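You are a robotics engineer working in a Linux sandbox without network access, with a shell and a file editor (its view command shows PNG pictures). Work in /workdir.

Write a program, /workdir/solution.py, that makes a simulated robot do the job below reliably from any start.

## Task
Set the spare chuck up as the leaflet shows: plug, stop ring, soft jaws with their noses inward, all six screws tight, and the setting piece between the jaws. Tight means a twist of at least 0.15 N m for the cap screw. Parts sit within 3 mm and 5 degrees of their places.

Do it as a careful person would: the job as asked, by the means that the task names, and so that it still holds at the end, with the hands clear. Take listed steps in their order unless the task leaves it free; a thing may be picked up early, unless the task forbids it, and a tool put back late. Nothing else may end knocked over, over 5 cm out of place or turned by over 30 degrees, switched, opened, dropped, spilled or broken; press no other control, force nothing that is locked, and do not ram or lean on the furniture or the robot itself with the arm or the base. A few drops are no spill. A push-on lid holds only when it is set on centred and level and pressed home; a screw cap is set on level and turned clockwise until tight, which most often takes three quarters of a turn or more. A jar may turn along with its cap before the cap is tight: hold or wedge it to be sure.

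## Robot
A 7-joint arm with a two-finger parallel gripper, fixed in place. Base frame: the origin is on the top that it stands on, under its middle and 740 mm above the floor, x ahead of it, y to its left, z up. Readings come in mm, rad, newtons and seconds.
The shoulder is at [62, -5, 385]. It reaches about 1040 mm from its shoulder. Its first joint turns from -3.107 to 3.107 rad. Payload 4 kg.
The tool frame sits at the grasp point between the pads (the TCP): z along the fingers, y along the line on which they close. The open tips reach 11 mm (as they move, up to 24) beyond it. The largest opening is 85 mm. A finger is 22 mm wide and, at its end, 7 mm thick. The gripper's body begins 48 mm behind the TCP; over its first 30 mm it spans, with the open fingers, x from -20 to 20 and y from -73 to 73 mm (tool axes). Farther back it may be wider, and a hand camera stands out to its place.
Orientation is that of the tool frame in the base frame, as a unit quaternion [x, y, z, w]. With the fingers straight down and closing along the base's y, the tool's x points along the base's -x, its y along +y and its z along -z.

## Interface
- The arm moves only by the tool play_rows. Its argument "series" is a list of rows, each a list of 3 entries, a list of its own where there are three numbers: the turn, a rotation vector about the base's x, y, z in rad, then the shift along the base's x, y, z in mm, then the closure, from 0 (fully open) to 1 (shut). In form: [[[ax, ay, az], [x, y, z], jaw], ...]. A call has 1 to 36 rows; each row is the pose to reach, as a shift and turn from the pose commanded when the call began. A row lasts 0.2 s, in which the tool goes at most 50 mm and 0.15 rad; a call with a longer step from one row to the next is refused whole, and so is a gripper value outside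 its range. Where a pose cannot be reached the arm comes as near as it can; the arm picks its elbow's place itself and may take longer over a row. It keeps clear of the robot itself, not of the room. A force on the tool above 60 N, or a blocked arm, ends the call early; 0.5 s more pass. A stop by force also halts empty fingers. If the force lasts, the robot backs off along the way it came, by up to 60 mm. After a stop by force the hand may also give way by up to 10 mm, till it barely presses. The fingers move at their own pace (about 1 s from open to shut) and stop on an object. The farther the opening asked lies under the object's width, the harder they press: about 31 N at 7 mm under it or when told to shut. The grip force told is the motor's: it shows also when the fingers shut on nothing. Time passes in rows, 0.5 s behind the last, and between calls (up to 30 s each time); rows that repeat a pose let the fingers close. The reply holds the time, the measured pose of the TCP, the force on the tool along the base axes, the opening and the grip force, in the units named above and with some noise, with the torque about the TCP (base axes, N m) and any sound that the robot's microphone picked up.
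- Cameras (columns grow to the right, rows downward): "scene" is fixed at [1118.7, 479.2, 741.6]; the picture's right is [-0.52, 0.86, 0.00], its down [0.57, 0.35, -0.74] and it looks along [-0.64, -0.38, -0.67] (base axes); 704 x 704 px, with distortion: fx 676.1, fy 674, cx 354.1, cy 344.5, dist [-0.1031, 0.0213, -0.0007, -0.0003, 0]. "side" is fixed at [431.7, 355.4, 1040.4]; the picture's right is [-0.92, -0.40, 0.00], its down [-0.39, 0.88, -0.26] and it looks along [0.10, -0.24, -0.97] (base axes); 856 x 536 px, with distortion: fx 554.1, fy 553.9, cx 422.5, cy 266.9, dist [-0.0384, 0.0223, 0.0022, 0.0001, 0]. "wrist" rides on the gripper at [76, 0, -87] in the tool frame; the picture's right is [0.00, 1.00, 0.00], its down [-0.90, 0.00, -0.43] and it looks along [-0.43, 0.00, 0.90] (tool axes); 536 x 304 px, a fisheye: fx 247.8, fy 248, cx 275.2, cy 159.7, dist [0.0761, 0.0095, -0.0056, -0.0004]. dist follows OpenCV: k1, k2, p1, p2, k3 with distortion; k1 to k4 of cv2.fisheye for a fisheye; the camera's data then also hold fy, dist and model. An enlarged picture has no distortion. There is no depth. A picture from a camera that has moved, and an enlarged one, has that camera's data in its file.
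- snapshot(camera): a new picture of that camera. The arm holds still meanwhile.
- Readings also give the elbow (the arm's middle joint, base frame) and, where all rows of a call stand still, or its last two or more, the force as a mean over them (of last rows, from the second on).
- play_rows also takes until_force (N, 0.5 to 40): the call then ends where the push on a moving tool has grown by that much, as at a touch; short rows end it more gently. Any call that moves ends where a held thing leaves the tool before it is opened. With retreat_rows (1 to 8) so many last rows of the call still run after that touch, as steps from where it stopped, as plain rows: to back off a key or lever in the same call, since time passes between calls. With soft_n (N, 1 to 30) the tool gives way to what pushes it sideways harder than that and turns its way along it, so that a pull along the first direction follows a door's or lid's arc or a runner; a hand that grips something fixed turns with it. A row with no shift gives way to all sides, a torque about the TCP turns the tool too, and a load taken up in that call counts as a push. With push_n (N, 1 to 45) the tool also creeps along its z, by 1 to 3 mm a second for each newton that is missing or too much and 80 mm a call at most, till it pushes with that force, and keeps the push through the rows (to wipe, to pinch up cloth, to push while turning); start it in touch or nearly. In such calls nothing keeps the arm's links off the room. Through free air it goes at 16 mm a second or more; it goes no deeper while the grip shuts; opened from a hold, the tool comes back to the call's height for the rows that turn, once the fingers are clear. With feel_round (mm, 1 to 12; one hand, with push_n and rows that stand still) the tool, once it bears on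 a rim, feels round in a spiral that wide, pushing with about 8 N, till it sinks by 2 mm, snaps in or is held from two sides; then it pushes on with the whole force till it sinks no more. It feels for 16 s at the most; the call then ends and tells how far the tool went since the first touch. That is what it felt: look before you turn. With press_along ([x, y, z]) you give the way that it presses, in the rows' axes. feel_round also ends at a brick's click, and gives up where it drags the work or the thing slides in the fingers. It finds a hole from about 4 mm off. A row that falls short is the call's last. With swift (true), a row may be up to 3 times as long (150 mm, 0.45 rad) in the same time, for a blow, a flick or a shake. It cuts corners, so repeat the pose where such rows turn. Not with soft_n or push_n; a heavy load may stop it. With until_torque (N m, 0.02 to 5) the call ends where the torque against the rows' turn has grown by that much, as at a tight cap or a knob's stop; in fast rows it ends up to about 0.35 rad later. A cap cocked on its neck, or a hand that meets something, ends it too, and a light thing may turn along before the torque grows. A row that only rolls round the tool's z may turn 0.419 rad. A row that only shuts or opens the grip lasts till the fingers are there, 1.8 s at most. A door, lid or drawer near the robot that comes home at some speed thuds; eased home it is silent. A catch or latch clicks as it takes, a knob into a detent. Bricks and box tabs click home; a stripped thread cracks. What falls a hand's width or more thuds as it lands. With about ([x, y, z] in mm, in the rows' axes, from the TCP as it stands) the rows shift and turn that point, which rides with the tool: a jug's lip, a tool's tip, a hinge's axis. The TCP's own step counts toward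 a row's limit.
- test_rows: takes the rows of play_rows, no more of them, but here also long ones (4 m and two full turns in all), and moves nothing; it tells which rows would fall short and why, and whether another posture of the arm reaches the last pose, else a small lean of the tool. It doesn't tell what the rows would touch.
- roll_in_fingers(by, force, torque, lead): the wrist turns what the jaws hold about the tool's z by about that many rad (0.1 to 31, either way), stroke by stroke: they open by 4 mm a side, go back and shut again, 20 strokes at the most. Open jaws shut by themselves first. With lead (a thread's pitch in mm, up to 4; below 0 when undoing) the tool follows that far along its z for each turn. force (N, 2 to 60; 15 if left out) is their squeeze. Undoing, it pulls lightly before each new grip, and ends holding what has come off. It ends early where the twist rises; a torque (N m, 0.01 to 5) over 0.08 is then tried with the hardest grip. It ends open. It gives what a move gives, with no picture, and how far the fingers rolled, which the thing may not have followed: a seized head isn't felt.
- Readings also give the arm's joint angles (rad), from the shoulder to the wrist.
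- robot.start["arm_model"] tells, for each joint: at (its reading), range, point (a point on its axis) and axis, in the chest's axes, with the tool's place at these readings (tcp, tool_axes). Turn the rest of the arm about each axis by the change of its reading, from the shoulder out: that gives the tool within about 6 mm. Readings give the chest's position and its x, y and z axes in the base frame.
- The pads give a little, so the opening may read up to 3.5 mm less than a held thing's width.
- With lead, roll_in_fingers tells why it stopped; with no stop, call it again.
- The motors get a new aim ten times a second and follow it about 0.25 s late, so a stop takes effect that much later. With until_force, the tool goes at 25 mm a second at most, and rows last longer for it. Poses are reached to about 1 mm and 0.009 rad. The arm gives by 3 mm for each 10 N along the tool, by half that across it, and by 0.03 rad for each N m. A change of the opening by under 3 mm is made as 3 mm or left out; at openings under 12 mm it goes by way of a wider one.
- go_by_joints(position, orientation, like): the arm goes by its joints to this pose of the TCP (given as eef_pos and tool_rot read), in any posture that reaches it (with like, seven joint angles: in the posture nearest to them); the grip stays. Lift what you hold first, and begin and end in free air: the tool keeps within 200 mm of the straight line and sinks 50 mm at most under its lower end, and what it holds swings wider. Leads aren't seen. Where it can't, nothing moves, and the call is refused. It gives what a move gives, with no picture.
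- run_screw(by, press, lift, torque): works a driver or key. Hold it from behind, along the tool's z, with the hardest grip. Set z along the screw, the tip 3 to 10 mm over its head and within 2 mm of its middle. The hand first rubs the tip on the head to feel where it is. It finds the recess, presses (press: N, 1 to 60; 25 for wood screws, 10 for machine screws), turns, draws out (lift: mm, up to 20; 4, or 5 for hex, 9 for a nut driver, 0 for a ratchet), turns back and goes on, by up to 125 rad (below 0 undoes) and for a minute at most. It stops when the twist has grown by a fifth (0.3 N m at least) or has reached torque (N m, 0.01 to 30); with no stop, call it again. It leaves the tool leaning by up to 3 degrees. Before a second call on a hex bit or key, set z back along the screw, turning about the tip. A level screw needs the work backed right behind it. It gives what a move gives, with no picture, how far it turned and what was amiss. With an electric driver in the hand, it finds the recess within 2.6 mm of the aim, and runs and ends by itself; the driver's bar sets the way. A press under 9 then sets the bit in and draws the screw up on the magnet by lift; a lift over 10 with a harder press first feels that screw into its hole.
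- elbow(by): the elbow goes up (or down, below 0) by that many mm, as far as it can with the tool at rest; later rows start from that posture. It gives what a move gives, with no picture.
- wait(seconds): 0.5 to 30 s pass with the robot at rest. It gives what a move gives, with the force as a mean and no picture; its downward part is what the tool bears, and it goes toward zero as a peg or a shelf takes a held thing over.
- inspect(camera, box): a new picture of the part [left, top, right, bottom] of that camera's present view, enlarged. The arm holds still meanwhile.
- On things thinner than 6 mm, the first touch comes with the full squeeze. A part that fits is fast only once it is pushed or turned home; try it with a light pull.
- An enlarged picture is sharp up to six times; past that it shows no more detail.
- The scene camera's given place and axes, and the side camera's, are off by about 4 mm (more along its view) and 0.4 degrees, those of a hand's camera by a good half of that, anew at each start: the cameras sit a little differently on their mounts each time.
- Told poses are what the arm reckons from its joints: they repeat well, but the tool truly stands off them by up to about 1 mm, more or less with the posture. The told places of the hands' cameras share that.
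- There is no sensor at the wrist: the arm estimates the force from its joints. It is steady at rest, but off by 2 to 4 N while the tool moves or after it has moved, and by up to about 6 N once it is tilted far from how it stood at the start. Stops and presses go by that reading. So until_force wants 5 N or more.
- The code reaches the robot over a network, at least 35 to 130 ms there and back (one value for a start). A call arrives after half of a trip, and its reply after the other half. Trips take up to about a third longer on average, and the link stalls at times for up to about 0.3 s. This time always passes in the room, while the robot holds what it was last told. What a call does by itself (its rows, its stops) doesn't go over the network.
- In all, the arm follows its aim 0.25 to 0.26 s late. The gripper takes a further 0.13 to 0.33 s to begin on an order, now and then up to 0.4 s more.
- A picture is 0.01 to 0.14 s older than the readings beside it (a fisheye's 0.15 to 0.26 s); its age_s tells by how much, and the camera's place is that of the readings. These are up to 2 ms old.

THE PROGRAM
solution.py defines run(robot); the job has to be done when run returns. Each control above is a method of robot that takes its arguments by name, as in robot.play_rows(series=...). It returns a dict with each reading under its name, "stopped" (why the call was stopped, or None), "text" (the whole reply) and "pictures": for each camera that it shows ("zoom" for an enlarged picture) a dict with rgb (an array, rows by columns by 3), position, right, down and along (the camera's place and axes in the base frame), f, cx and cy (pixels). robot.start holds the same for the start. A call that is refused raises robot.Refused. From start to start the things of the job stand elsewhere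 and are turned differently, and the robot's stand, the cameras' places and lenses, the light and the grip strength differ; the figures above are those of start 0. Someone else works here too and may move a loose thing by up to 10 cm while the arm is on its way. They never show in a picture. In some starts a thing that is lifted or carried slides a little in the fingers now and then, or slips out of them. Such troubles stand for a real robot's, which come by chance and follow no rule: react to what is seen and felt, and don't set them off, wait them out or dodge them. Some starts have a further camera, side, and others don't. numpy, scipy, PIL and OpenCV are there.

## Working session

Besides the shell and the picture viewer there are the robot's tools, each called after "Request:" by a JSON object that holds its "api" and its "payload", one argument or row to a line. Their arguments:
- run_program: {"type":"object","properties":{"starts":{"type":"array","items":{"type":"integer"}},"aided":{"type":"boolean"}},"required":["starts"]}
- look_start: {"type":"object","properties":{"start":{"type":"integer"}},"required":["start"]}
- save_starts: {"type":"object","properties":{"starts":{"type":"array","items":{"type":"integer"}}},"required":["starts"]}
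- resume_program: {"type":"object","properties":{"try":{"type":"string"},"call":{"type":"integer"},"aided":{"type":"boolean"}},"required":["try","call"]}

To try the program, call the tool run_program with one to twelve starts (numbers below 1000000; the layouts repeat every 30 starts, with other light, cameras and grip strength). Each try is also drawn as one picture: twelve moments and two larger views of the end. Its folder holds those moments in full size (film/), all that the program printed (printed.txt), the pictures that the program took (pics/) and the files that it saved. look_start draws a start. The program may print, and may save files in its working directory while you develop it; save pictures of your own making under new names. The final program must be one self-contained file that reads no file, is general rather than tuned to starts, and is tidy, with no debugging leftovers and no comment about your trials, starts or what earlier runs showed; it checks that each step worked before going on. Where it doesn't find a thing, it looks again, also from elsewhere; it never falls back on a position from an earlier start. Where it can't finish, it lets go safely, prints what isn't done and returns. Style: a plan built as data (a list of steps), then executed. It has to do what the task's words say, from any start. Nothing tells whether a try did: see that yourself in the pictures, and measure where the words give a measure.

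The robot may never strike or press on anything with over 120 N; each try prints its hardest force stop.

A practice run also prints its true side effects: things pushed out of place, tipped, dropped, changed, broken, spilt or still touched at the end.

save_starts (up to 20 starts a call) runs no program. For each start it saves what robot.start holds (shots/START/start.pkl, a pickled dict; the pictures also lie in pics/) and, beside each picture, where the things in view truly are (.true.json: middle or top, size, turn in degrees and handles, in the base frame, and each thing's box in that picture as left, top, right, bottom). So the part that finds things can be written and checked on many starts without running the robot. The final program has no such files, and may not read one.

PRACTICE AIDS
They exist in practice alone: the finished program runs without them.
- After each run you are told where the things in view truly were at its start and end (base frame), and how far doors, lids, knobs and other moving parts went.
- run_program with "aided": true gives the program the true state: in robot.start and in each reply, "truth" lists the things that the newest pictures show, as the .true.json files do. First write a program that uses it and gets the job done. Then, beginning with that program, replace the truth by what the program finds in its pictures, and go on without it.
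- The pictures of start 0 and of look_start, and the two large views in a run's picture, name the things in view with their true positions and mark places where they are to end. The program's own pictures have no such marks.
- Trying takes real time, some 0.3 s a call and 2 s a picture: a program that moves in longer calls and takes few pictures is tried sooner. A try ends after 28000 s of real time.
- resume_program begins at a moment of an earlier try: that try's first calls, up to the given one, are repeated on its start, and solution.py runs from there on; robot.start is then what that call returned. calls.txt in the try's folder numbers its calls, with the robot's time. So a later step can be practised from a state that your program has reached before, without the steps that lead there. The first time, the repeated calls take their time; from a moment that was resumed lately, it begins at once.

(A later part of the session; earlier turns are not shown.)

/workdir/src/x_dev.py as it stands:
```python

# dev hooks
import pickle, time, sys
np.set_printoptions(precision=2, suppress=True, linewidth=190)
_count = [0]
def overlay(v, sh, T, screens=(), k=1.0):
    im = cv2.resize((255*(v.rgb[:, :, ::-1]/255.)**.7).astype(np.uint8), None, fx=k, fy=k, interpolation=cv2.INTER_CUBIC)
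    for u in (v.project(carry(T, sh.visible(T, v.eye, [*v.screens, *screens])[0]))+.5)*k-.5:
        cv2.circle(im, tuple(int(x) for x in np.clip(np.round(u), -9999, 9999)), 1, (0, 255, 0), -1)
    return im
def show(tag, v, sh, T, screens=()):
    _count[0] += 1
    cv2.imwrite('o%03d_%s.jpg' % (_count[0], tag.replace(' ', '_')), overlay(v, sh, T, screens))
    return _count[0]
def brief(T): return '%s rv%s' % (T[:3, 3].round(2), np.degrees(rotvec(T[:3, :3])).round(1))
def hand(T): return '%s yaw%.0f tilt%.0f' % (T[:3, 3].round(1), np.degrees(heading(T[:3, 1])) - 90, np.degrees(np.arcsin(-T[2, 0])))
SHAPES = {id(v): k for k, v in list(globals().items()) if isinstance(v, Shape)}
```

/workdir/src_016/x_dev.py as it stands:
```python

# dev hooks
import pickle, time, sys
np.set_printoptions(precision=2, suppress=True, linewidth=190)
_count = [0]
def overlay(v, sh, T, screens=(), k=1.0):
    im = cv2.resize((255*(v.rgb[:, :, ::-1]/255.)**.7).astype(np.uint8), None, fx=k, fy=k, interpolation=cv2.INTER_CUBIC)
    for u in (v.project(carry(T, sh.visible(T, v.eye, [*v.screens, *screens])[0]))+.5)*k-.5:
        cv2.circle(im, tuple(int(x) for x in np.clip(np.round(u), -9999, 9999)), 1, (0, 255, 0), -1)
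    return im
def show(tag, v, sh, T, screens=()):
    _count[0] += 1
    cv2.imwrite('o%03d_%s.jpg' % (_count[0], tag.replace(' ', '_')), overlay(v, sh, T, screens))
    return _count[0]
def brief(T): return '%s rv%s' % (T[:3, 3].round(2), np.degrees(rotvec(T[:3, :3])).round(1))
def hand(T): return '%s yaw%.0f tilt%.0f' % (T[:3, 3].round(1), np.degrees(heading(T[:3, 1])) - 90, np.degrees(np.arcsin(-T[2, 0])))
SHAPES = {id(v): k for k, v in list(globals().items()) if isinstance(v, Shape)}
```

```bash
cd /workdir && ls && wc -l src/*.py hooks.py && cat build.sh
```

```text
__pycache__
base0.py
build.sh
dev.py
ep.py
exp1.py
exp2.py
exp3.py
exp4.py
exp5.py
extra1.py
hooks.py
keylog.py
lib.py
m1.py
m2.py
m3.py
m4.py
m5.py
mont.py
pics
runs
shots
solution.py
src
src_016
start0
sub.py
t1.py
t2.py
t3.py
tmp
   236 src/a_geometry.py
   122 src/b_things.py
   154 src/c_vision.py
   237 src/d_arm.py
   223 src/e_finding.py
   178 src/f_planning.py
   342 src/g_handling.py
   284 src/h_job.py
    17 src/x_dev.py
   118 hooks.py
  1911 total
#!/bin/bash
# usage: build.sh dev ["SKIP=(...)"] | final
cd /workdir
case $1 in
 dev) (cat src/[a-w]_*.py src/x_dev.py; echo "$2"; cat hooks.py $3) > solution.py;;
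 final) cat src/[a-w]_*.py > solution.py;;
esac
python3 -m py_compile solution.py && wc -l solution.py
```

```bash
cd /workdir && cat src/a_geometry.py src/b_things.py
```

```text
"""Sets up the spare chuck: plug, stop ring, soft jaws, six tight screws and the setting piece.

Lengths are in mm and angles in rad. A pose is a 4 x 4 matrix, in the base frame unless it says otherwise.
"""
import contextlib
import functools
import itertools
from collections import namedtuple

import cv2
import numpy as np
from scipy.optimize import least_squares
from scipy.spatial import ConvexHull
from scipy.spatial.transform import Rotation

X, Y, Z = np.eye(3)
DEG = np.pi / 180


class Trouble(Exception):
    """A step did not work."""


class Slip(Trouble):
    """The fingers lost what they held."""


# ---------------------------------------------------------------- geometry

def rot(vector):
    return Rotation.from_rotvec(vector).as_matrix()


def rotvec(matrix):
    return Rotation.from_matrix(matrix).as_rotvec()


def pose(place=(0, 0, 0), axes=np.eye(3)):
    result = np.eye(4)
    result[:3, :3], result[:3, 3] = axes, place
    return result


def level(x, y, z, yaw=0.0):
    return pose((x, y, z), rot(yaw * Z))


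def inverse(frame):
    return pose(-frame[:3, :3].T @ frame[:3, 3], frame[:3, :3].T)


def carry(frame, points):
    return np.asarray(points, float) @ frame[:3, :3].T + frame[:3, 3]


def shifted(frame, shift):
    return pose(frame[:3, 3] + shift, frame[:3, :3])


def turned(frame, vector, pivot):
    """The frame turned by a rotation vector about a point."""
    turn = rot(vector)
    return pose(pivot + turn @ (frame[:3, 3] - pivot), turn @ frame[:3, :3])


def between(start, end, share):
    """The pose that lies this share of the way from one pose to another."""
    turn = rotvec(end[:3, :3] @ start[:3, :3].T)
    return pose(start[:3, 3] + share * (end[:3, 3] - start[:3, 3]), rot(share * turn) @ start[:3, :3])


def gap(start, end):
    """The distance and the angle between two poses."""
    return np.linalg.norm(end[:3, 3] - start[:3, 3]), np.linalg.norm(rotvec(end[:3, :3] @ start[:3, :3].T))


def unit(vector):
    return vector / np.maximum(np.linalg.norm(vector, axis=-1, keepdims=True), 1e-12)


def wrap(angle):
    return (angle + np.pi) % (2 * np.pi) - np.pi


def heading(vector):
    return np.arctan2(vector[1], vector[0])


def towards(angle):
    return np.array([np.cos(angle), np.sin(angle), 0.0])


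def swing(start, end):
    """The shortest rotation vector that takes one direction to another."""
    axis = np.cross(start, end)
    return unit(axis) * np.arctan2(np.linalg.norm(axis), np.dot(start, end))


def angle_between(a, b):
    return np.arctan2(np.linalg.norm(np.cross(a, b)), np.dot(a, b))


def apart(a, b):
    """The level distance between two poses."""
    return np.linalg.norm(a[:2, 3] - b[:2, 3])


def box(low, high):
    return np.array(list(itertools.product(*zip(low, high))), float)


def prism(outline, *heights):
    return np.array([(x, y, z) for x, y in outline for z in heights], float)


def lathe(*profile, sides=40):
    """The corners of a turned body with this profile of (radius, height)."""
    return np.array([r * towards(2 * np.pi * k / sides) + z * Z for r, z in profile for k in range(sides)])


def circle(centre, radius, count=24):
    """Points and tangents round a level circle."""
    spokes = np.array([towards(2 * np.pi * k / count) for k in range(count)])
    return np.asarray(centre, float) + radius * spokes, np.cross(Z, spokes)


def line(start, end, spacing=2.0):
    """Points and tangents along a straight edge."""
    start, end = np.asarray(start, float), np.asarray(end, float)
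    count = max(1, int(np.linalg.norm(end - start) / spacing))
    shares = (np.arange(count)[:, None] + 0.5) / count
    return start + shares * (end - start), np.tile(unit(end - start), (count, 1))


class Solid:
    """A convex body, the hull of its corners."""

    def __init__(self, corners, planes=None):
        self.corners = np.asarray(corners, float)
        self.planes = np.unique(ConvexHull(self.corners).equations.round(4), axis=0) if planes is None else planes
        self.low, self.high = self.corners.min(axis=0), self.corners.max(axis=0)

    def at(self, frame):
        return Solid(carry(frame, self.corners), self.planes @ inverse(frame))

    def clearance(self, points):
        """A lower bound for each point's distance from the body, below zero inside it."""
        return (points @ self.planes[:, :3].T + self.planes[:, 3]).max(axis=-1)

    def height(self, points):
        """How high the body reaches over each point; 0 where it does not stand."""
        roof = self.planes[self.planes[:, 2] > 0.01]
        top = (-(points[:, :2] @ roof[:, :2].T + roof[:, 3]) / roof[:, 2]).min(axis=1)
        return np.where(self.clearance(np.c_[points[:, :2], top]) < 0.05, top, 0)

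    def hides(self, points, eye):
        """Which of the points lie behind the body, as seen from the eye."""
        heights = points @ self.planes[:, :3].T + self.planes[:, 3] + 0.15
        slopes = (eye - points) @ self.planes[:, :3].T
        crossing = -heights / np.where(np.abs(slopes) < 1e-9, 1e-9, slopes)
        enters = np.where(slopes < 0, crossing, 0).max(axis=1)
        leaves = np.where(slopes >= 0, crossing, 1).min(axis=1)
        return np.maximum(enters, 0) < leaves

    def edges(self, spacing):
        """Points along the edges, their tangents and the normals of the two faces that meet there."""
        hull, found = ConvexHull(self.corners), []
        for face, neighbours in enumerate(hull.neighbors):
            for corner, other in enumerate(neighbours):
                normals = hull.equations[[face, other], :3]
                if face < other and normals[0] @ normals[1] < 0.9999:
                    points, tangents = line(*hull.points[np.delete(hull.simplices[face], corner)], spacing)
                    found.append(np.hstack([points, tangents, np.tile(normals.ravel(), (len(points), 1))]))
        return np.vstack(found)


def unhidden(points, eye, screens):
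    """Which of the points can be seen from the eye past all the screens."""
    free = np.ones(len(points), bool)
    low, high = points.min(axis=0, initial=np.inf).clip(max=eye), points.max(axis=0, initial=-np.inf).clip(min=eye)
    for screen in screens:
        if (screen.low < high).all() and (screen.high > low).all():
            free[free] = ~screen.hides(points[free], eye)
    return free


def clearance(points, bodies, enough=20.0):
    """The least distance of the points from the bodies, up to what is enough."""
    low, high = points.min(axis=0) - enough, points.max(axis=0) + enough
    for body in bodies:
        if (body.low < high).all() and (body.high > low).all():
            near = points[((points > body.low - enough) & (points < body.high + enough)).all(axis=1)]
            enough = body.clearance(near).min(initial=enough)
    return enough


def terrain(points, bodies):
    """The height of the highest body over each point."""
    flat = points.reshape(-1, 3)
    heights = np.zeros(len(flat))
    for body in bodies:
        over = ((flat[:, :2] > body.low[:2]) & (flat[:, :2] < body.high[:2])).all(axis=1)
        heights[over] = np.maximum(heights[over], body.height(flat[over]))
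    return heights.reshape(points.shape[:-1])


class Shape:
    """What a thing looks like: convex bodies, and marks such as the rims of holes on faces that look up or down."""

    def __init__(self, bodies, marks=(), under=(), spacing=2.0, creases=True, outlined=None):
        self.solids = [Solid(body) for body in bodies]
        rows = [solid.edges(spacing) for solid in self.solids[:outlined]]
        plain = sum(len(row) for row in rows)
        for normal, group in ((Z, marks), (-Z, under)):
            rows += [np.hstack([p, t, np.tile(normal, (len(p), 2))]) for p, t in group]
        self.points, self.tangents, self.first, self.second = np.hsplit(np.vstack(rows), 4)
        self.drawn = creases & ((self.first * self.second).sum(axis=1) < 0.8)
        self.drawn[plain:] = True
        self.corners = np.vstack([solid.corners for solid in self.solids])
        self.middle = (self.corners.min(axis=0) + self.corners.max(axis=0)) / 2
        self.radius = np.linalg.norm(self.corners - self.middle, axis=1).max()
        self.round = np.ptp((self.corners @ circle((0, 0, 0), 1)[0].T).max(axis=0)) < 0.5

    def bodies(self, place):
        return [solid.at(place) for solid in self.solids]

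    def visible(self, place, eye, screens=()):
        """The edge points and tangents that show from the eye; screens are bodies that may be in the way."""
        own_eye = carry(inverse(place), eye)
        sight = own_eye - self.points
        first, second = (self.first * sight).sum(axis=1) > 0, (self.second * sight).sum(axis=1) > 0
        shown = (first != second) | (self.drawn & first)
        points, tangents = self.points[shown], self.tangents[shown]
        free = unhidden(carry(place, points), eye, [*self.bodies(place), *screens])
        return points[free], tangents[free]


# ---------------------------------------------------------------- the things of the job

FACE, MASTER_TOP, JAW_TOP = 70.0, 79.0, 107.0      # heights on the chuck
JAW_RADIUS = 58.0                                  # from the chuck's axis to the middle of a seated jaw
JAW_HOLES = (-12.0, 16.0)                          # along a jaw, whose nose points to -x
THIRDS = [2 * np.pi * k / 3 for k in range(3)]
BLOCK_HOLES = [(x, y) for x in (-32, 0, 32) for y in (-18, 18)]
HOLE_FLOOR = 6.0                                   # of the holes in the screw block and in the key's stand


def thrice(marks):
    return [(points @ rot(third * Z).T, tangents @ rot(third * Z).T) for third in THIRDS for points, tangents in marks]


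def arc(radius, height, start, end):
    points, tangents = circle((0, 0, height), radius, 90)
    kept = slice(round(start / 4), round(end / 4))
    return points[kept], tangents[kept]


def rounded_box(low, high, radius):
    bulges = [unit(np.array(way, float)) for way in itertools.product((0, 1), repeat=3) if any(way)]
    return np.vstack([box(np.add(low, radius * (1 - bulge)), np.subtract(high, radius * (1 - bulge))) for bulge in bulges])


CHUCK_BODIES = [lathe((85, 10), (85, FACE - 2), (83, FACE))] + [
    box((JAW_RADIUS - 30, -15, FACE), (JAW_RADIUS + 30, 15, MASTER_TOP)) @ rot(third * Z).T for third in THIRDS]
CHUCK_MARKS = ([circle((JAW_RADIUS + x, 0, MASTER_TOP), 4.0, 20) for x in JAW_HOLES]
               + [line((JAW_RADIUS + a, y, MASTER_TOP), (JAW_RADIUS + b, y, MASTER_TOP), 3)
                  for y in (-15, 15) for a, b in ((-28, -3), (8, 29))]
               + [line((JAW_RADIUS + 30, 5 * y, MASTER_TOP), (JAW_RADIUS + 30, 15 * y, MASTER_TOP), 3) for y in (-1, 1)]
               + [circle((-66.1, 0, FACE + 0.5), 3.85, 16), arc(83, FACE, 20, 100)])
CHUCK = Shape(CHUCK_BODIES, thrice(CHUCK_MARKS + [arc(24, FACE, 0, 120)]), outlined=0)
PLATE = Shape([box((-100, -100, 0), (100, 100, 10)), CHUCK_BODIES[0]], spacing=5)
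BLOCK = Shape([box((-57, -32, 0), (57, 32, 22))], spacing=3)
KEY_STAND = Shape([box((-28, -22, 0), (28, 22, 40))], [circle((0, 0, 40), 4.6, 20)])
PLUG = Shape([lathe((22.5, 0), (23, 0.5), (23, 15.5), (22.5, 16)), lathe((8, 16), (8, 29), (7, 30), sides=24)])
RING = Shape([lathe((24, 0), (25, 1), (25, 15), (24, 16))], [circle((0, 0, 16), 9.3)], [circle((0, 0, 0), 9.3)])
JAW = Shape([prism([(x, side * y) for x, y in ((29.85, 14.85), (-21.9, 14.85), (-29.85, 6.9)) for side in (1, -1)], 0.15, 27.85)],
            [circle((x, 0, 28), 7.8) for x in JAW_HOLES], [circle((x, 0, 0), 4.5, 16) for x in JAW_HOLES])
SCREW = Shape([lathe((6.5, 25), (6.5, 32.7), sides=32), lathe((3, 0), (4, 1), (4, 25), sides=24)],
              [circle((0, 0, 33), 3.3, 18)], spacing=1.0)
PIECE = Shape([lathe((26.25, 0), (27.75, 1.5), (27.75, 38.5), (26.25, 40))])
KEY = Shape([rounded_box((-37.8, -8.85, 94), (37.8, 8.85, 116), 4.3), lathe((3.46, 0), (3.46, 94), sides=6)], creases=False)

# Behind the leaflet stands a wall; it is given in the bench's frame, whose y points from the chuck to the front edge.
WALL = Solid(box((-900, -700, 0), (900, -400, 1200)))
FRONT_MARGIN = 170.0                               # nothing is carried nearer to the front edge than this y

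# The leaflet is a leaning board; its origin lies in the middle of its lower edge.
LEAFLET = Solid([(x, y, z) for x in (-215, 215) for y, z in ((-4, 0), (130, 268), (195, 0))])
LEAFLET_SPOTS = [(colour, np.array([(x, z / 2, z) for x, z in spots])) for colour, spots in (
    ("brass", [(-50, 66), (-60, 64), (-40, 64), (152, 57), (-15, 112), (51, 81)]),
    ("red", [(50, 184), (36, 184), (64, 184), (85, 231)]),
    ("steel", [(x, z) for x in range(-200, 201, 40) for z in (5, 120)]))] + [
    ("bench", np.array([(x, -10, 0) for x in range(-200, 201, 20)]))]

# The pads close on `point` of a thing across `width`, with their lowest corner `depth` below that point.
# `ways` are the headings of the closing line on the thing as it rests, or None where any will do.
# `lean` is how far the fingers may lean from the vertical, in degrees.
Grip = namedtuple("Grip", "point width depth ways lean", defaults=[54])
ACROSS, ALONG = (np.pi / 2, -np.pi / 2), (0, np.pi)


class Stance:
    """One way in which a thing rests.

    `turns` counts the turns about the vertical that leave its look as it was; `tipped` is its turn from upright, in degrees.
    """

    def __init__(self, name, shape, colour, turns, grips=(), tipped=(0, 0, 0), floor=0.0):
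        self.name, self.shape, self.colour, self.turns, self.grips = name, shape, colour, turns, grips
        self.quarters = round(np.linalg.norm(tipped) / 90)
        axes = rot(np.multiply(tipped, DEG))
        corners = shape.corners @ axes.T
        low, high = corners.min(axis=0), corners.max(axis=0)
        self.rest = pose((*-(low + high)[:2] / 2, floor - low[2]), axes)
        self.half = (high - low)[:2] / 2
        self.anchor = np.array(grips[0].point if grips else shape.middle, float)
        self.top = self.seen_from_above()
        spokes = circle((0, 0, 0), 1)[0]
        reach = (carry(self.rest, shape.corners) @ spokes.T).max(axis=0)[:, None]
        self.rim = spokes * (1.2 * reach + 3) + self.top[:, 2].mean() * Z
        self.ground = spokes * (reach + 25)

    def seen_from_above(self):
        """Points spread over the upper surface."""
        points = np.array([(x, y, 0) for x in np.linspace(-0.8, 0.8, 7) for y in np.linspace(-0.75, 0.75, 5)]) * (*self.half, 0)
        heights = terrain(points, self.shape.bodies(self.rest))
        return (points + heights[:, None] * Z)[heights > 0]


CHUCK_BODY = Stance("chuck", Shape(CHUCK_BODIES[:1], spacing=5), "steel", np.inf, floor=10)
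WHOLE_CHUCK = Stance("chuck", CHUCK, "steel", 3, floor=10)
BASE_PLATE = Stance("base plate", PLATE, "black", 4)
SCREW_BLOCK = Stance("screw block", BLOCK, "blue", 2)
STAND = Stance("key stand", KEY_STAND, "blue", 2)
KEY_IN_STAND = Stance("key", KEY, "orange", 2, [Grip((0, 0, 105), 18, 21, ACROSS, lean=0)], floor=HOLE_FLOOR)
SCREW_IN_BLOCK = Stance("screw", SCREW, "black", np.inf, [Grip((0, 0, 29.5), 13, 5, None)], floor=HOLE_FLOOR)
AS_LAID_OUT = [
    Stance("setting piece", PIECE, "brass", np.inf, [Grip((0, 0, 32), 55, 9, None)]),
    Stance("stop ring", RING, "red", np.inf, [Grip((0, 0, 11), 50, 6, None)]),
    Stance("soft jaw", JAW, "steel", 1, [Grip((1, 0, 18), 30, 12, ACROSS), Grip((0, 0, 20), 60, 9, ALONG)]),
    Stance("plug", PLUG, "black", np.inf, [Grip((0, 0, 24), 16, 6.5, None), Grip((0, 0, 11), 46, 6, None)]),
]
TOPPLED = [
    Stance("setting piece", PIECE, "brass", 2, [Grip((0, 0, 22), 55, 14, ACROSS), Grip((0, 0, 20), 40, 10, ALONG)], (0, 90, 0)),
    Stance("stop ring", RING, "red", 2, [Grip((0, 0, 10), 50, 12, ACROSS), Grip((-16, 0, 8), 16, 7, ALONG)], (0, 90, 0)),
    *[Stance("soft jaw", JAW, "steel", 1, [Grip((0, 0, 18), 60, 10, ALONG), Grip((1, 0, 14), 28, 10, ACROSS)], (side, 0, 0)) for side in (90, -90)],
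    Stance("soft jaw", JAW, "steel", 1, [Grip((0, 0, 18), 30, 12, ACROSS)], (0, 90, 0)),
    Stance("soft jaw", JAW, "steel", 1, [Grip((0, 0, 12), 60, 10, ALONG), Grip((1, 0, 12), 30, 10, ACROSS)], (180, 0, 0)),
    Stance("plug", PLUG, "black", 1, [Grip((0, 0, 10), 46, 12, ACROSS)], (0, 90, 0)),
    *[Stance("plug", PLUG, "black", 1, [Grip((0, 0, 8), 46, 10, ACROSS)], (0, angle, 0)) for angle in (137, 180)],
    Stance("screw", SCREW, "black", 1, [Grip((0, 0, 29), 13, 5, ACROSS), Grip((0, 0, 16.5), 33, 3, ALONG, lean=30)], (0, 84, 0)),
    Stance("key", KEY, "orange", 1, [Grip((0, 0, 105), 76, 7, ALONG), Grip((0, 0, 75), 6.5, 5, ALONG, lean=18)], (87, 0, 0)),
]


def stances_of(name, in_holes=False):
    """The ways in which a thing may rest on a level top and, if asked for, in the hole of its holder."""
    return [stance for stance in AS_LAID_OUT + TOPPLED + [SCREW_IN_BLOCK, KEY_IN_STAND] * in_holes if stance.name == name]
```

```bash
cd /workdir && cat src/c_vision.py src/d_arm.py
```

```text
# ---------------------------------------------------------------- pictures

def camera_pose(picture):
    axes = np.array([picture["right"], picture["down"], picture["along"]]).T
    return pose(picture["position"], rot(rotvec(axes)))


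def raw_pixels(picture, points):
    """Where points, given in the camera's frame, lie in its own distorted picture."""
    matrix = np.array([[picture["f"], 0, picture["cx"]], [0, picture.get("fy", picture["f"]), picture["cy"]], [0, 0, 1]])
    project = cv2.fisheye.projectPoints if picture.get("model") == "fisheye" else cv2.projectPoints
    distortion = np.array(picture.get("dist", np.zeros(4)), float)
    return project(np.reshape(points, (-1, 1, 3)), np.zeros(3), np.zeros(3), matrix, distortion)[0].reshape(-1, 2)


def sample(image, pixels):
    flat = np.ascontiguousarray(pixels, np.float32).reshape(-1, pixels.shape[-2], 2)
    values = cv2.remap(image, flat, None, cv2.INTER_LINEAR, borderMode=cv2.BORDER_REPLICATE)
    return values.reshape(pixels.shape[:-1] + image.shape[2:])


class View:
    """A picture without distortion, with the pose of its camera and the parts of the hand that hide things in it."""

    def __init__(self, picture):
        self.pose, self.screens = camera_pose(picture), []
        self.focal = np.array([picture["f"], picture.get("fy", picture["f"])])
        self.centre = np.array([picture["cx"], picture["cy"]]) - 0.5
        self.rgb = np.ascontiguousarray(picture["rgb"])
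        if "dist" in picture:
            matrix = np.vstack([np.c_[np.diag(self.focal), self.centre], Z])
            self.rgb = cv2.undistort(self.rgb, matrix, np.array(picture["dist"], float))
        self.size = np.array(self.rgb.shape[1::-1])
        self.tones = cv2.GaussianBlur(16 * np.sqrt(self.rgb.astype(np.float32)), (0, 0), 0.9)

    def colours(self):
        return colour_map(self)

    @property
    def eye(self):
        return self.pose[:3, 3]

    def project(self, points):
        local = (points - self.eye) @ self.pose[:3, :3]
        return local[..., :2] / np.maximum(local[..., 2:], 1.0) * self.focal + self.centre

    def on_plane(self, pixels, height):
        rays = np.c_[(pixels - self.centre) / self.focal, np.ones(len(pixels))] @ self.pose[:3, :3].T
        return self.eye + rays * (height - self.eye[2]) / np.minimum(rays[:, 2:], -1e-3)

    def shows(self, pixels, margin=2):
        return ((pixels > margin) & (pixels < self.size - 1 - margin)).all(axis=-1)

    def scale(self, point):
        """Pixels to the mm at that point."""
        return self.focal[0] / max((point - self.eye) @ self.pose[:3, 2], 1.0)

    def normals(self, points, tangents):
        along = unit(self.project(points + 0.1 * tangents) - self.project(points))
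        return along[..., ::-1] * (-1, 1)

    def edge_field(self, blur):
        """For each pixel a tensor that gives the strength, up to about 1, of an edge in any direction."""
        smooth = cv2.GaussianBlur(self.tones, (0, 0), max(0.5 * blur, 0.3))
        gx, gy = (cv2.Sobel(smooth, cv2.CV_32F, *order, scale=max(blur, 2.0) / 16) for order in ((1, 0), (0, 1)))
        tensor = np.dstack([(gx * gx).sum(axis=2), (gx * gy).sum(axis=2), (gy * gy).sum(axis=2)])
        return tensor / (tensor[..., :1] + tensor[..., 2:] + 12.0 ** 2)

    def nearest_edges(self, points, tangents, reach):
        """Searches across each model edge; gives the pixel found, the normal, and whether an edge is there."""
        pixels, normals = self.project(points), self.normals(points, tangents)
        count = max(4, int(2 * reach * self.scale(points.mean(axis=0))))
        steps = 0.5 * np.arange(-count - 2, count + 3)
        across = pixels[:, None] + steps[:, None] * normals[:, None]
        along = (normals[:, ::-1] * (1, -1))[:, None]
        profile = sum(sample(self.tones, across + side * along) for side in (-1.5, 0, 1.5)) / 3
        slope = np.linalg.norm(profile[:, 2:] - profile[:, :-2], axis=2)
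        before, peak, after, steps = slope[:, :-2], slope[:, 1:-1], slope[:, 2:], steps[2:-2]
        worth = np.where((peak >= before) & (peak > after), np.sqrt(peak), 0) * (1 - 0.6 * (steps / steps[-1]) ** 2)
        best = np.arange(len(points)), worth.argmax(axis=1)
        bend = np.minimum(before[best] - 2 * peak[best] + after[best], -1e-6)
        offset = steps[best[1]] + np.clip(0.25 * (before[best] - after[best]) / bend, -0.5, 0.5)
        found = (worth[best] > 0) & (peak[best] > 2.5) & self.shows(pixels)
        return pixels + offset[:, None] * normals, normals, found


Fit = namedtuple("Fit", "pose quality")
ON_A_TOP = np.array([20, 20, 0.01, 0.0005, 0.0005, 0.5])
NEARLY_LEVEL = np.array([3, 3, 2, 0.03, 0.03, 0.05])
AT_ONE_DEPTH = np.array([20, 20, 0.01, 0.5, 0.5, 0.5])
IN_THE_PADS = np.array([3, 0.5, 3, 0.01, 0.1, 0.01])


def edge_scores(view, field, shape, guess, shifts, screens=(), most=160):
    """How well the shape's edges fall on those of the field, for each shift from the guessed pose."""
    points, tangents = shape.visible(guess, view.eye, screens)
    if len(points) < 8:
        return np.zeros(len(shifts))
    stride = 1 + len(points) // most
    points, tangents = carry(guess, points[::stride]), tangents[::stride] @ guess[:3, :3].T
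    u, v = view.normals(points, tangents).T
    pixels = view.project(points + shifts[:, None])
    tensor = sample(field, pixels)
    across = tensor[..., 0] * u * u + 2 * tensor[..., 1] * u * v + tensor[..., 2] * v * v
    return ((1.5 * across - 0.5 * (tensor[..., 0] + tensor[..., 2])) * view.shows(pixels)).mean(axis=1)


def best_guesses(view, shape, guesses, shifts, blur, screens=(), keep=3):
    """Tries each guessed pose at each shift and gives those whose edges fall best on the picture's."""
    field = view.edge_field(blur * view.scale(carry(guesses[0], shape.middle)))
    scores = np.array([edge_scores(view, field, shape, guess, shifts, screens) for guess in guesses])
    return [shifted(guesses[at], shifts[scores[at].argmax()]) for at in np.argsort(-scores.max(axis=1))[:keep]]


def grid(first, second, reach, step):
    """Shifts that cover a disc in the plane of two directions."""
    steps = step * np.arange(-int(reach / step), int(reach / step) + 1)
    return np.array([a * first + b * second for a in steps for b in steps if np.hypot(a, b) <= reach + 1e-6])


def softened(misses, scale):
    """Residuals in which stray edges count for little."""
    return np.sign(misses) * scale * np.sqrt(np.log1p((misses / scale) ** 2))


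def refine(view, shape, guess, freedom=ON_A_TOP, axes=np.eye(3), screens=(), reaches=(2.0, 1.2, 0.7, 0.5)):
    """Fits the shape's edges to the picture. Freedom: how far it may shift along and turn about the axes."""
    pivot = carry(guess, shape.middle)
    scale = view.scale(pivot)
    grain = max(1.0, 3.0 / scale)
    change, quality = np.zeros(6), 0.0

    def moved(by):
        return shifted(turned(guess, axes @ by[3:], pivot), axes @ by[:3])

    def misses(by):
        return ((view.project(carry(moved(by), points[found])) - pixels[found]) * normals[found]).sum(axis=1) / scale

    for reach in reaches:
        place = moved(change)
        points, tangents = shape.visible(place, view.eye, [*view.screens, *screens])
        if len(points) < 20:
            return Fit(place, 0.0)
        pixels, normals, found = view.nearest_edges(carry(place, points), tangents @ place[:3, :3].T, reach * grain)
        change = least_squares(lambda by: np.append(softened(misses(by), 0.25 * reach * grain), 0.4 * by / freedom), change,
                               x_scale=[1, 1, 1, 0.03, 0.03, 0.03], max_nfev=8).x
        quality = (np.abs(misses(change)) < 0.25 * grain).sum() / len(points)
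    return Fit(moved(change), quality)


def best_fit(fits):
    return max(fits, key=lambda fit: fit.quality)

# ---------------------------------------------------------------- the arm

FINGERS_DOWN = np.diag([-1.0, 1.0, -1.0])
ROBOT_STAND = [box((-112, -127, 66), (112, 217, 102)), lathe((112, 0), (112, 70), sides=16),
               lathe((52, 100), (52, 440), sides=12) + (60, 0, 0), lathe((55, 100), (55, 1200), sides=12) + (-50, 165, 0)]


def tip_reach(opening):
    """How far the finger tips stand beyond the TCP; they swing on links of 57 mm."""
    return np.sqrt(57.15 ** 2 - (opening / 2 - 5) ** 2) - 32.7


def hand_axes(yaw, tilt=0.0):
    """Fingers down and the camera looking along yaw; a tilt leans the fingers to the camera's side."""
    return rot(yaw * Z) @ FINGERS_DOWN @ rot(tilt * Y)


def skin(low, high, spacing):
    """Points on the faces of a box."""
    ticks = [np.linspace(a, b, int(np.ceil(abs(b - a) / spacing)) + 1) for a, b in zip(low, high)]
    points = np.array(list(itertools.product(*ticks)))
    return points[((points == low) | (points == high)).any(axis=1)]


HAND_BODY = np.vstack([skin((-20, -73, -80), (20, 73, -48), 16), skin((-44, -24, -115), (-20, 24, -70), 14),
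                       skin((64, -15, -120), (100, 15, -82), 13), skin((30, -48, -175), (74, 48, -140), 16),
                       lathe(*[(41, z) for z in range(-92, -210, -14)], sides=16),
                       lathe(*[(52, z) for z in range(-210, -340, -30)], sides=12)])
PAD = np.vstack([skin((-11, 0, -18), (11, 7, 0), 5.5), skin((-12, 0, -38), (12, 12, -22), 8)])
KNUCKLE = skin((-19, 2, -62), (19, 31, -41), 12)


def hand_points(opening):
    """Points all over the hand, in the tool frame."""
    finger = np.vstack([PAD, KNUCKLE]) + (0, opening / 2, tip_reach(opening))
    return np.vstack([finger, finger * (1, -1, 1), HAND_BODY])


def hand_screens(opening, tool):
    """The fingers and the palm as bodies that hide things from a camera."""
    finger = np.vstack([box((-11.5, 0.1, -38), (11.5, 7.5, 0.5)), box((-13, 3, -50), (13, 14, -30))]) + (0, opening / 2, tip_reach(opening))
    return [Solid(carry(tool, corners)) for corners in (finger, finger * (1, -1, 1), box((-20, -73, -110), (20, 73, -48)))]


class Linkage:
    """The arm as shoulder, elbow and wrist, for planning."""

    def __init__(self, start):
        model = start["arm_model"]
        points = np.array(model["point"])
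        self.shoulder = start["chest position"] + points[0] * (1, 1, 0) + points[1] * Z
        self.upper, self.fore, self.hand = (np.linalg.norm(b - a) for a, b in
                                            ((points[1], points[3]), (points[3], points[5]), (points[5], model["tcp"])))
        self.low, self.high = np.array(model["range"]).T

    def forward(self, joints):
        upper = Rotation.from_euler("ZY", joints[:2]).as_matrix()
        fore = upper @ Rotation.from_euler("ZY", (-joints[2], joints[3])).as_matrix()
        hand = fore @ Rotation.from_euler("ZYZ", (-joints[4], joints[5], np.pi - joints[6])).as_matrix()
        return pose(self.shoulder + self.upper * upper[:, 2] + self.fore * fore[:, 2] + self.hand * hand[:, 2], hand)

    def follow(self, joints, tool):
        """The joint angles nearest to these that give the pose."""
        def misses(trial):
            reached = self.forward(trial)
            return np.r_[(reached - tool)[:3, 3], 300 * rotvec(reached[:3, :3] @ tool[:3, :3].T), 10 * (trial - joints)]

        return least_squares(misses, joints, max_nfev=12).x

    def posture(self, tool, spare=3.0):
        """Joint angles for the pose with the elbow as nearly on top as may be, or None if it is out of reach."""
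        wrist = tool[:3, 3] - self.hand * tool[:3, 2] - self.shoulder
        span = np.linalg.norm(wrist)
        longest, shortest = (np.hypot(self.upper + self.fore * np.cos(bend), self.fore * np.sin(bend))
                             for bend in (self.low[3], self.high[3]))
        if not shortest + spare < span < longest - spare:
            return None
        bend = np.arccos((span ** 2 - self.upper ** 2 - self.fore ** 2) / (2 * self.upper * self.fore))
        lift = np.arctan2(self.fore * np.sin(bend), self.upper + self.fore * np.cos(bend))
        on_top = rot(lift * unit(np.cross(wrist, Z))) @ unit(wrist)
        for swivel in (0, 0.25, -0.25, 0.5, -0.5):
            elbow = rot(swivel * unit(wrist)) @ on_top
            first = heading(elbow), angle_between(Z, elbow)
            upper = Rotation.from_euler("ZY", first).as_matrix()
            third = -heading(upper.T @ (wrist - self.upper * elbow))
            rest = (upper @ Rotation.from_euler("ZY", (-third, bend)).as_matrix()).T @ tool[:3, :3]
            fifth, sixth = heading(rest[:, 2]), angle_between(Z, rest[:, 2])
            if abs(fifth) > np.pi / 2:
                fifth, sixth = wrap(fifth + np.pi), -sixth
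            last = heading((Rotation.from_euler("ZY", (fifth, sixth)).as_matrix().T @ rest)[:, 0])
            joints = np.array([*first, third, bend, -fifth, sixth, wrap(np.pi - last)])
            margin = np.array([0.1, 0.1, 0.1, 0, 0.1, 0.1, 0.2])
            if (joints > self.low + margin).all() and (joints < self.high - margin).all():
                return joints
        return None


class Arm:
    """Moves to absolute poses and takes pictures."""

    def __init__(self, robot):
        self.robot = robot
        self.linkage = Linkage(robot.start)
        self.cameras = robot.start["pictures"]
        self.take(robot.start)
        self.aim = self.tool
        self.mount = self.told_mount = inverse(self.tool) @ camera_pose(self.cameras["wrist"])
        self.closure = 1 - min(self.opening / 85, 1)
        self.corrections = {camera: np.zeros(3) for camera in self.cameras if camera != "wrist"}

    def take(self, reading):
        self.reading = reading
        self.tool = pose(reading["eef_pos"], Rotation.from_quat(reading["tool_rot"]).as_matrix())
        self.joints = np.array(reading["joint angles"])
        self.opening = reading["grip_width"]
        self.settled = False

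    def call(self, control, aim, **arguments):
        """Runs a control; the aim is the pose that it leaves commanded. Gives the reason if it was stopped."""
        try:
            self.take(getattr(self.robot, control)(**arguments))
        except self.robot.Refused as refusal:
            raise Trouble(f"the robot refused {control}: {refusal}") from None
        self.aim = self.tool if self.reading["stopped"] else aim
        return self.reading["stopped"]

    def play(self, poses, rests=0, **options):
        """Goes through the poses, one to a row, and stays at the last one for some more rows."""
        poses = poses + poses[-1:] * rests
        for first in range(0, len(poses), 36):
            part, rows, turn = poses[first:first + 36], [], np.zeros(3)
            for frame in part:
                short = rotvec(frame[:3, :3] @ self.aim[:3, :3].T)
                turn = min(short, short - 2 * np.pi * unit(short), key=lambda way: np.linalg.norm(way - turn))
                rows.append([turn.tolist(), (frame[:3, 3] - self.aim[:3, 3]).tolist(), self.closure])
            stopped = self.call("play_rows", part[-1], series=rows, **options)
            if stopped:
                return stopped
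        self.settled = rests > 0
        return None

    def move(self, *goals, speed=150, **options):
        """Goes straight from each pose to the next."""
        poses = []
        for start, goal in zip((self.aim, *goals), goals):
            distance, angle = gap(start, goal)
            count = int(np.ceil(max(distance / (0.2 * speed), angle / 0.1, 1)))
            poses += [between(start, goal, row / count) for row in range(1, count + 1)]
        return self.play(poses, **options)

    def feel_to(self, *goals, force=8, speed=25):
        """Goes slowly, up to a touch on the last stretch; tells whether there was one."""
        start, goal = (self.aim, *goals)[-2:]
        stopped = self.move(*goals, speed=speed, until_force=force)
        if stopped:
            way = goal[:3, 3] - start[:3, 3]
            on_line = between(start, goal, (self.tool[:3, 3] - start[:3, 3]) @ way / (way @ way))
            if gap(on_line, self.tool)[0] < 1.5:
                self.aim = on_line
        return bool(stopped)

    def swing_to(self, goal, joints, halvings=2):
        """Goes by the joints, and in shorter stretches where the robot refuses the whole."""
        quaternion = Rotation.from_matrix(goal[:3, :3]).as_quat()
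        try:
            return self.call("go_by_joints", goal, position=goal[:3, 3].tolist(), orientation=quaternion.tolist(), like=joints.tolist())
        except Trouble:
            if not halvings:
                raise
        middle = (self.joints + joints) / 2
        return self.swing_to(self.linkage.forward(middle), middle, halvings - 1) or self.swing_to(goal, joints, halvings - 1)

    def grip(self, opening):
        self.closure = float(np.clip(1 - opening / 85, 0, 1))
        self.call("play_rows", self.aim, series=[[[0, 0, 0], [0, 0, 0], self.closure]])
        self.settled = True

    def rest(self):
        self.call("wait", self.aim, seconds=0.5)
        self.settled = True

    def view(self, picture, camera):
        """The picture with the best known pose of its camera."""
        view = View(picture)
        if camera == "wrist":
            view.tool = self.tool = pose(self.tool[:3, 3], view.pose[:3, :3] @ self.told_mount[:3, :3].T)
            view.pose, view.screens = self.tool @ self.mount, hand_screens(self.opening, self.tool)
        else:
            view.pose = shifted(view.pose, self.corrections[camera])
        return view

    def snapshot(self, camera):
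        return self.view(self.robot.snapshot(camera=camera)["pictures"][camera], camera)

    def look(self, point, radius, camera="wrist"):
        """An enlarged picture of a ball round the point, or of the nearest place that the camera sees."""
        picture = self.cameras[camera]
        if not self.settled:
            self.rest()
        frame = self.tool @ self.mount if camera == "wrist" else shifted(camera_pose(picture), self.corrections[camera])
        local, size = carry(inverse(frame), point), np.array(picture["rgb"].shape[1::-1])
        pixel = np.clip(raw_pixels(picture, local)[0], 0, size)
        half = max(picture["f"] * np.arctan2(radius, np.linalg.norm(local)), 30)
        edges = *np.maximum(pixel - half, 0), *np.minimum(pixel + half, size)
        return self.view(self.robot.inspect(camera=camera, box=[int(edge) for edge in edges])["pictures"]["zoom"], camera)


def calibrate(views, places, mount):
    """Fits the chuck's pose and the true place of the hand's camera to pictures from several sides.

    `places` are the poses in which each picture by itself shows the chuck.
    """
    freedom = np.array([20, 20, 0.02, 0.004, 0.004, 0.5, 3, 3, 3, 0.006, 0.006, 0.006])
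    change, first = np.zeros(12), places[0]

    def apply(by):
        true_mount = mount @ pose(by[6:9], rot(by[9:]))
        for view in views:
            view.pose = view.tool @ true_mount
        return shifted(turned(first, by[3:6], carry(first, FACE * Z)), by[:3]), true_mount

    def misses(by):
        chuck = apply(by)[0]
        return np.concatenate([((view.project(carry(chuck, points[found])) - pixels[found]) * normals[found]).sum(axis=1)
                               / view.scale(carry(chuck, FACE * Z)) for view, points, pixels, normals, found in matches])

    for reach, softness in ((2.5, 3.0), (2.0, 0.5), (1.2, 0.3), (0.8, 0.2), (0.8, 0.2)):
        matches = []
        for view, place in zip(views, places):
            points, tangents = CHUCK.visible(place, view.eye)
            matches.append((view, points, *view.nearest_edges(carry(place, points), tangents @ place[:3, :3].T, reach)))
        change = least_squares(lambda by: np.append(softened(misses(by), softness), 0.4 * by / freedom), change,
                               x_scale=[1, 1, 1, 0.01, 0.01, 0.01] * 2, max_nfev=15).x
        places = [apply(change)[0]] * len(views)
    quality = (np.abs(misses(change)) < 0.4).sum() / sum(len(match[1]) for match in matches)
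    return (*apply(change), quality)
```

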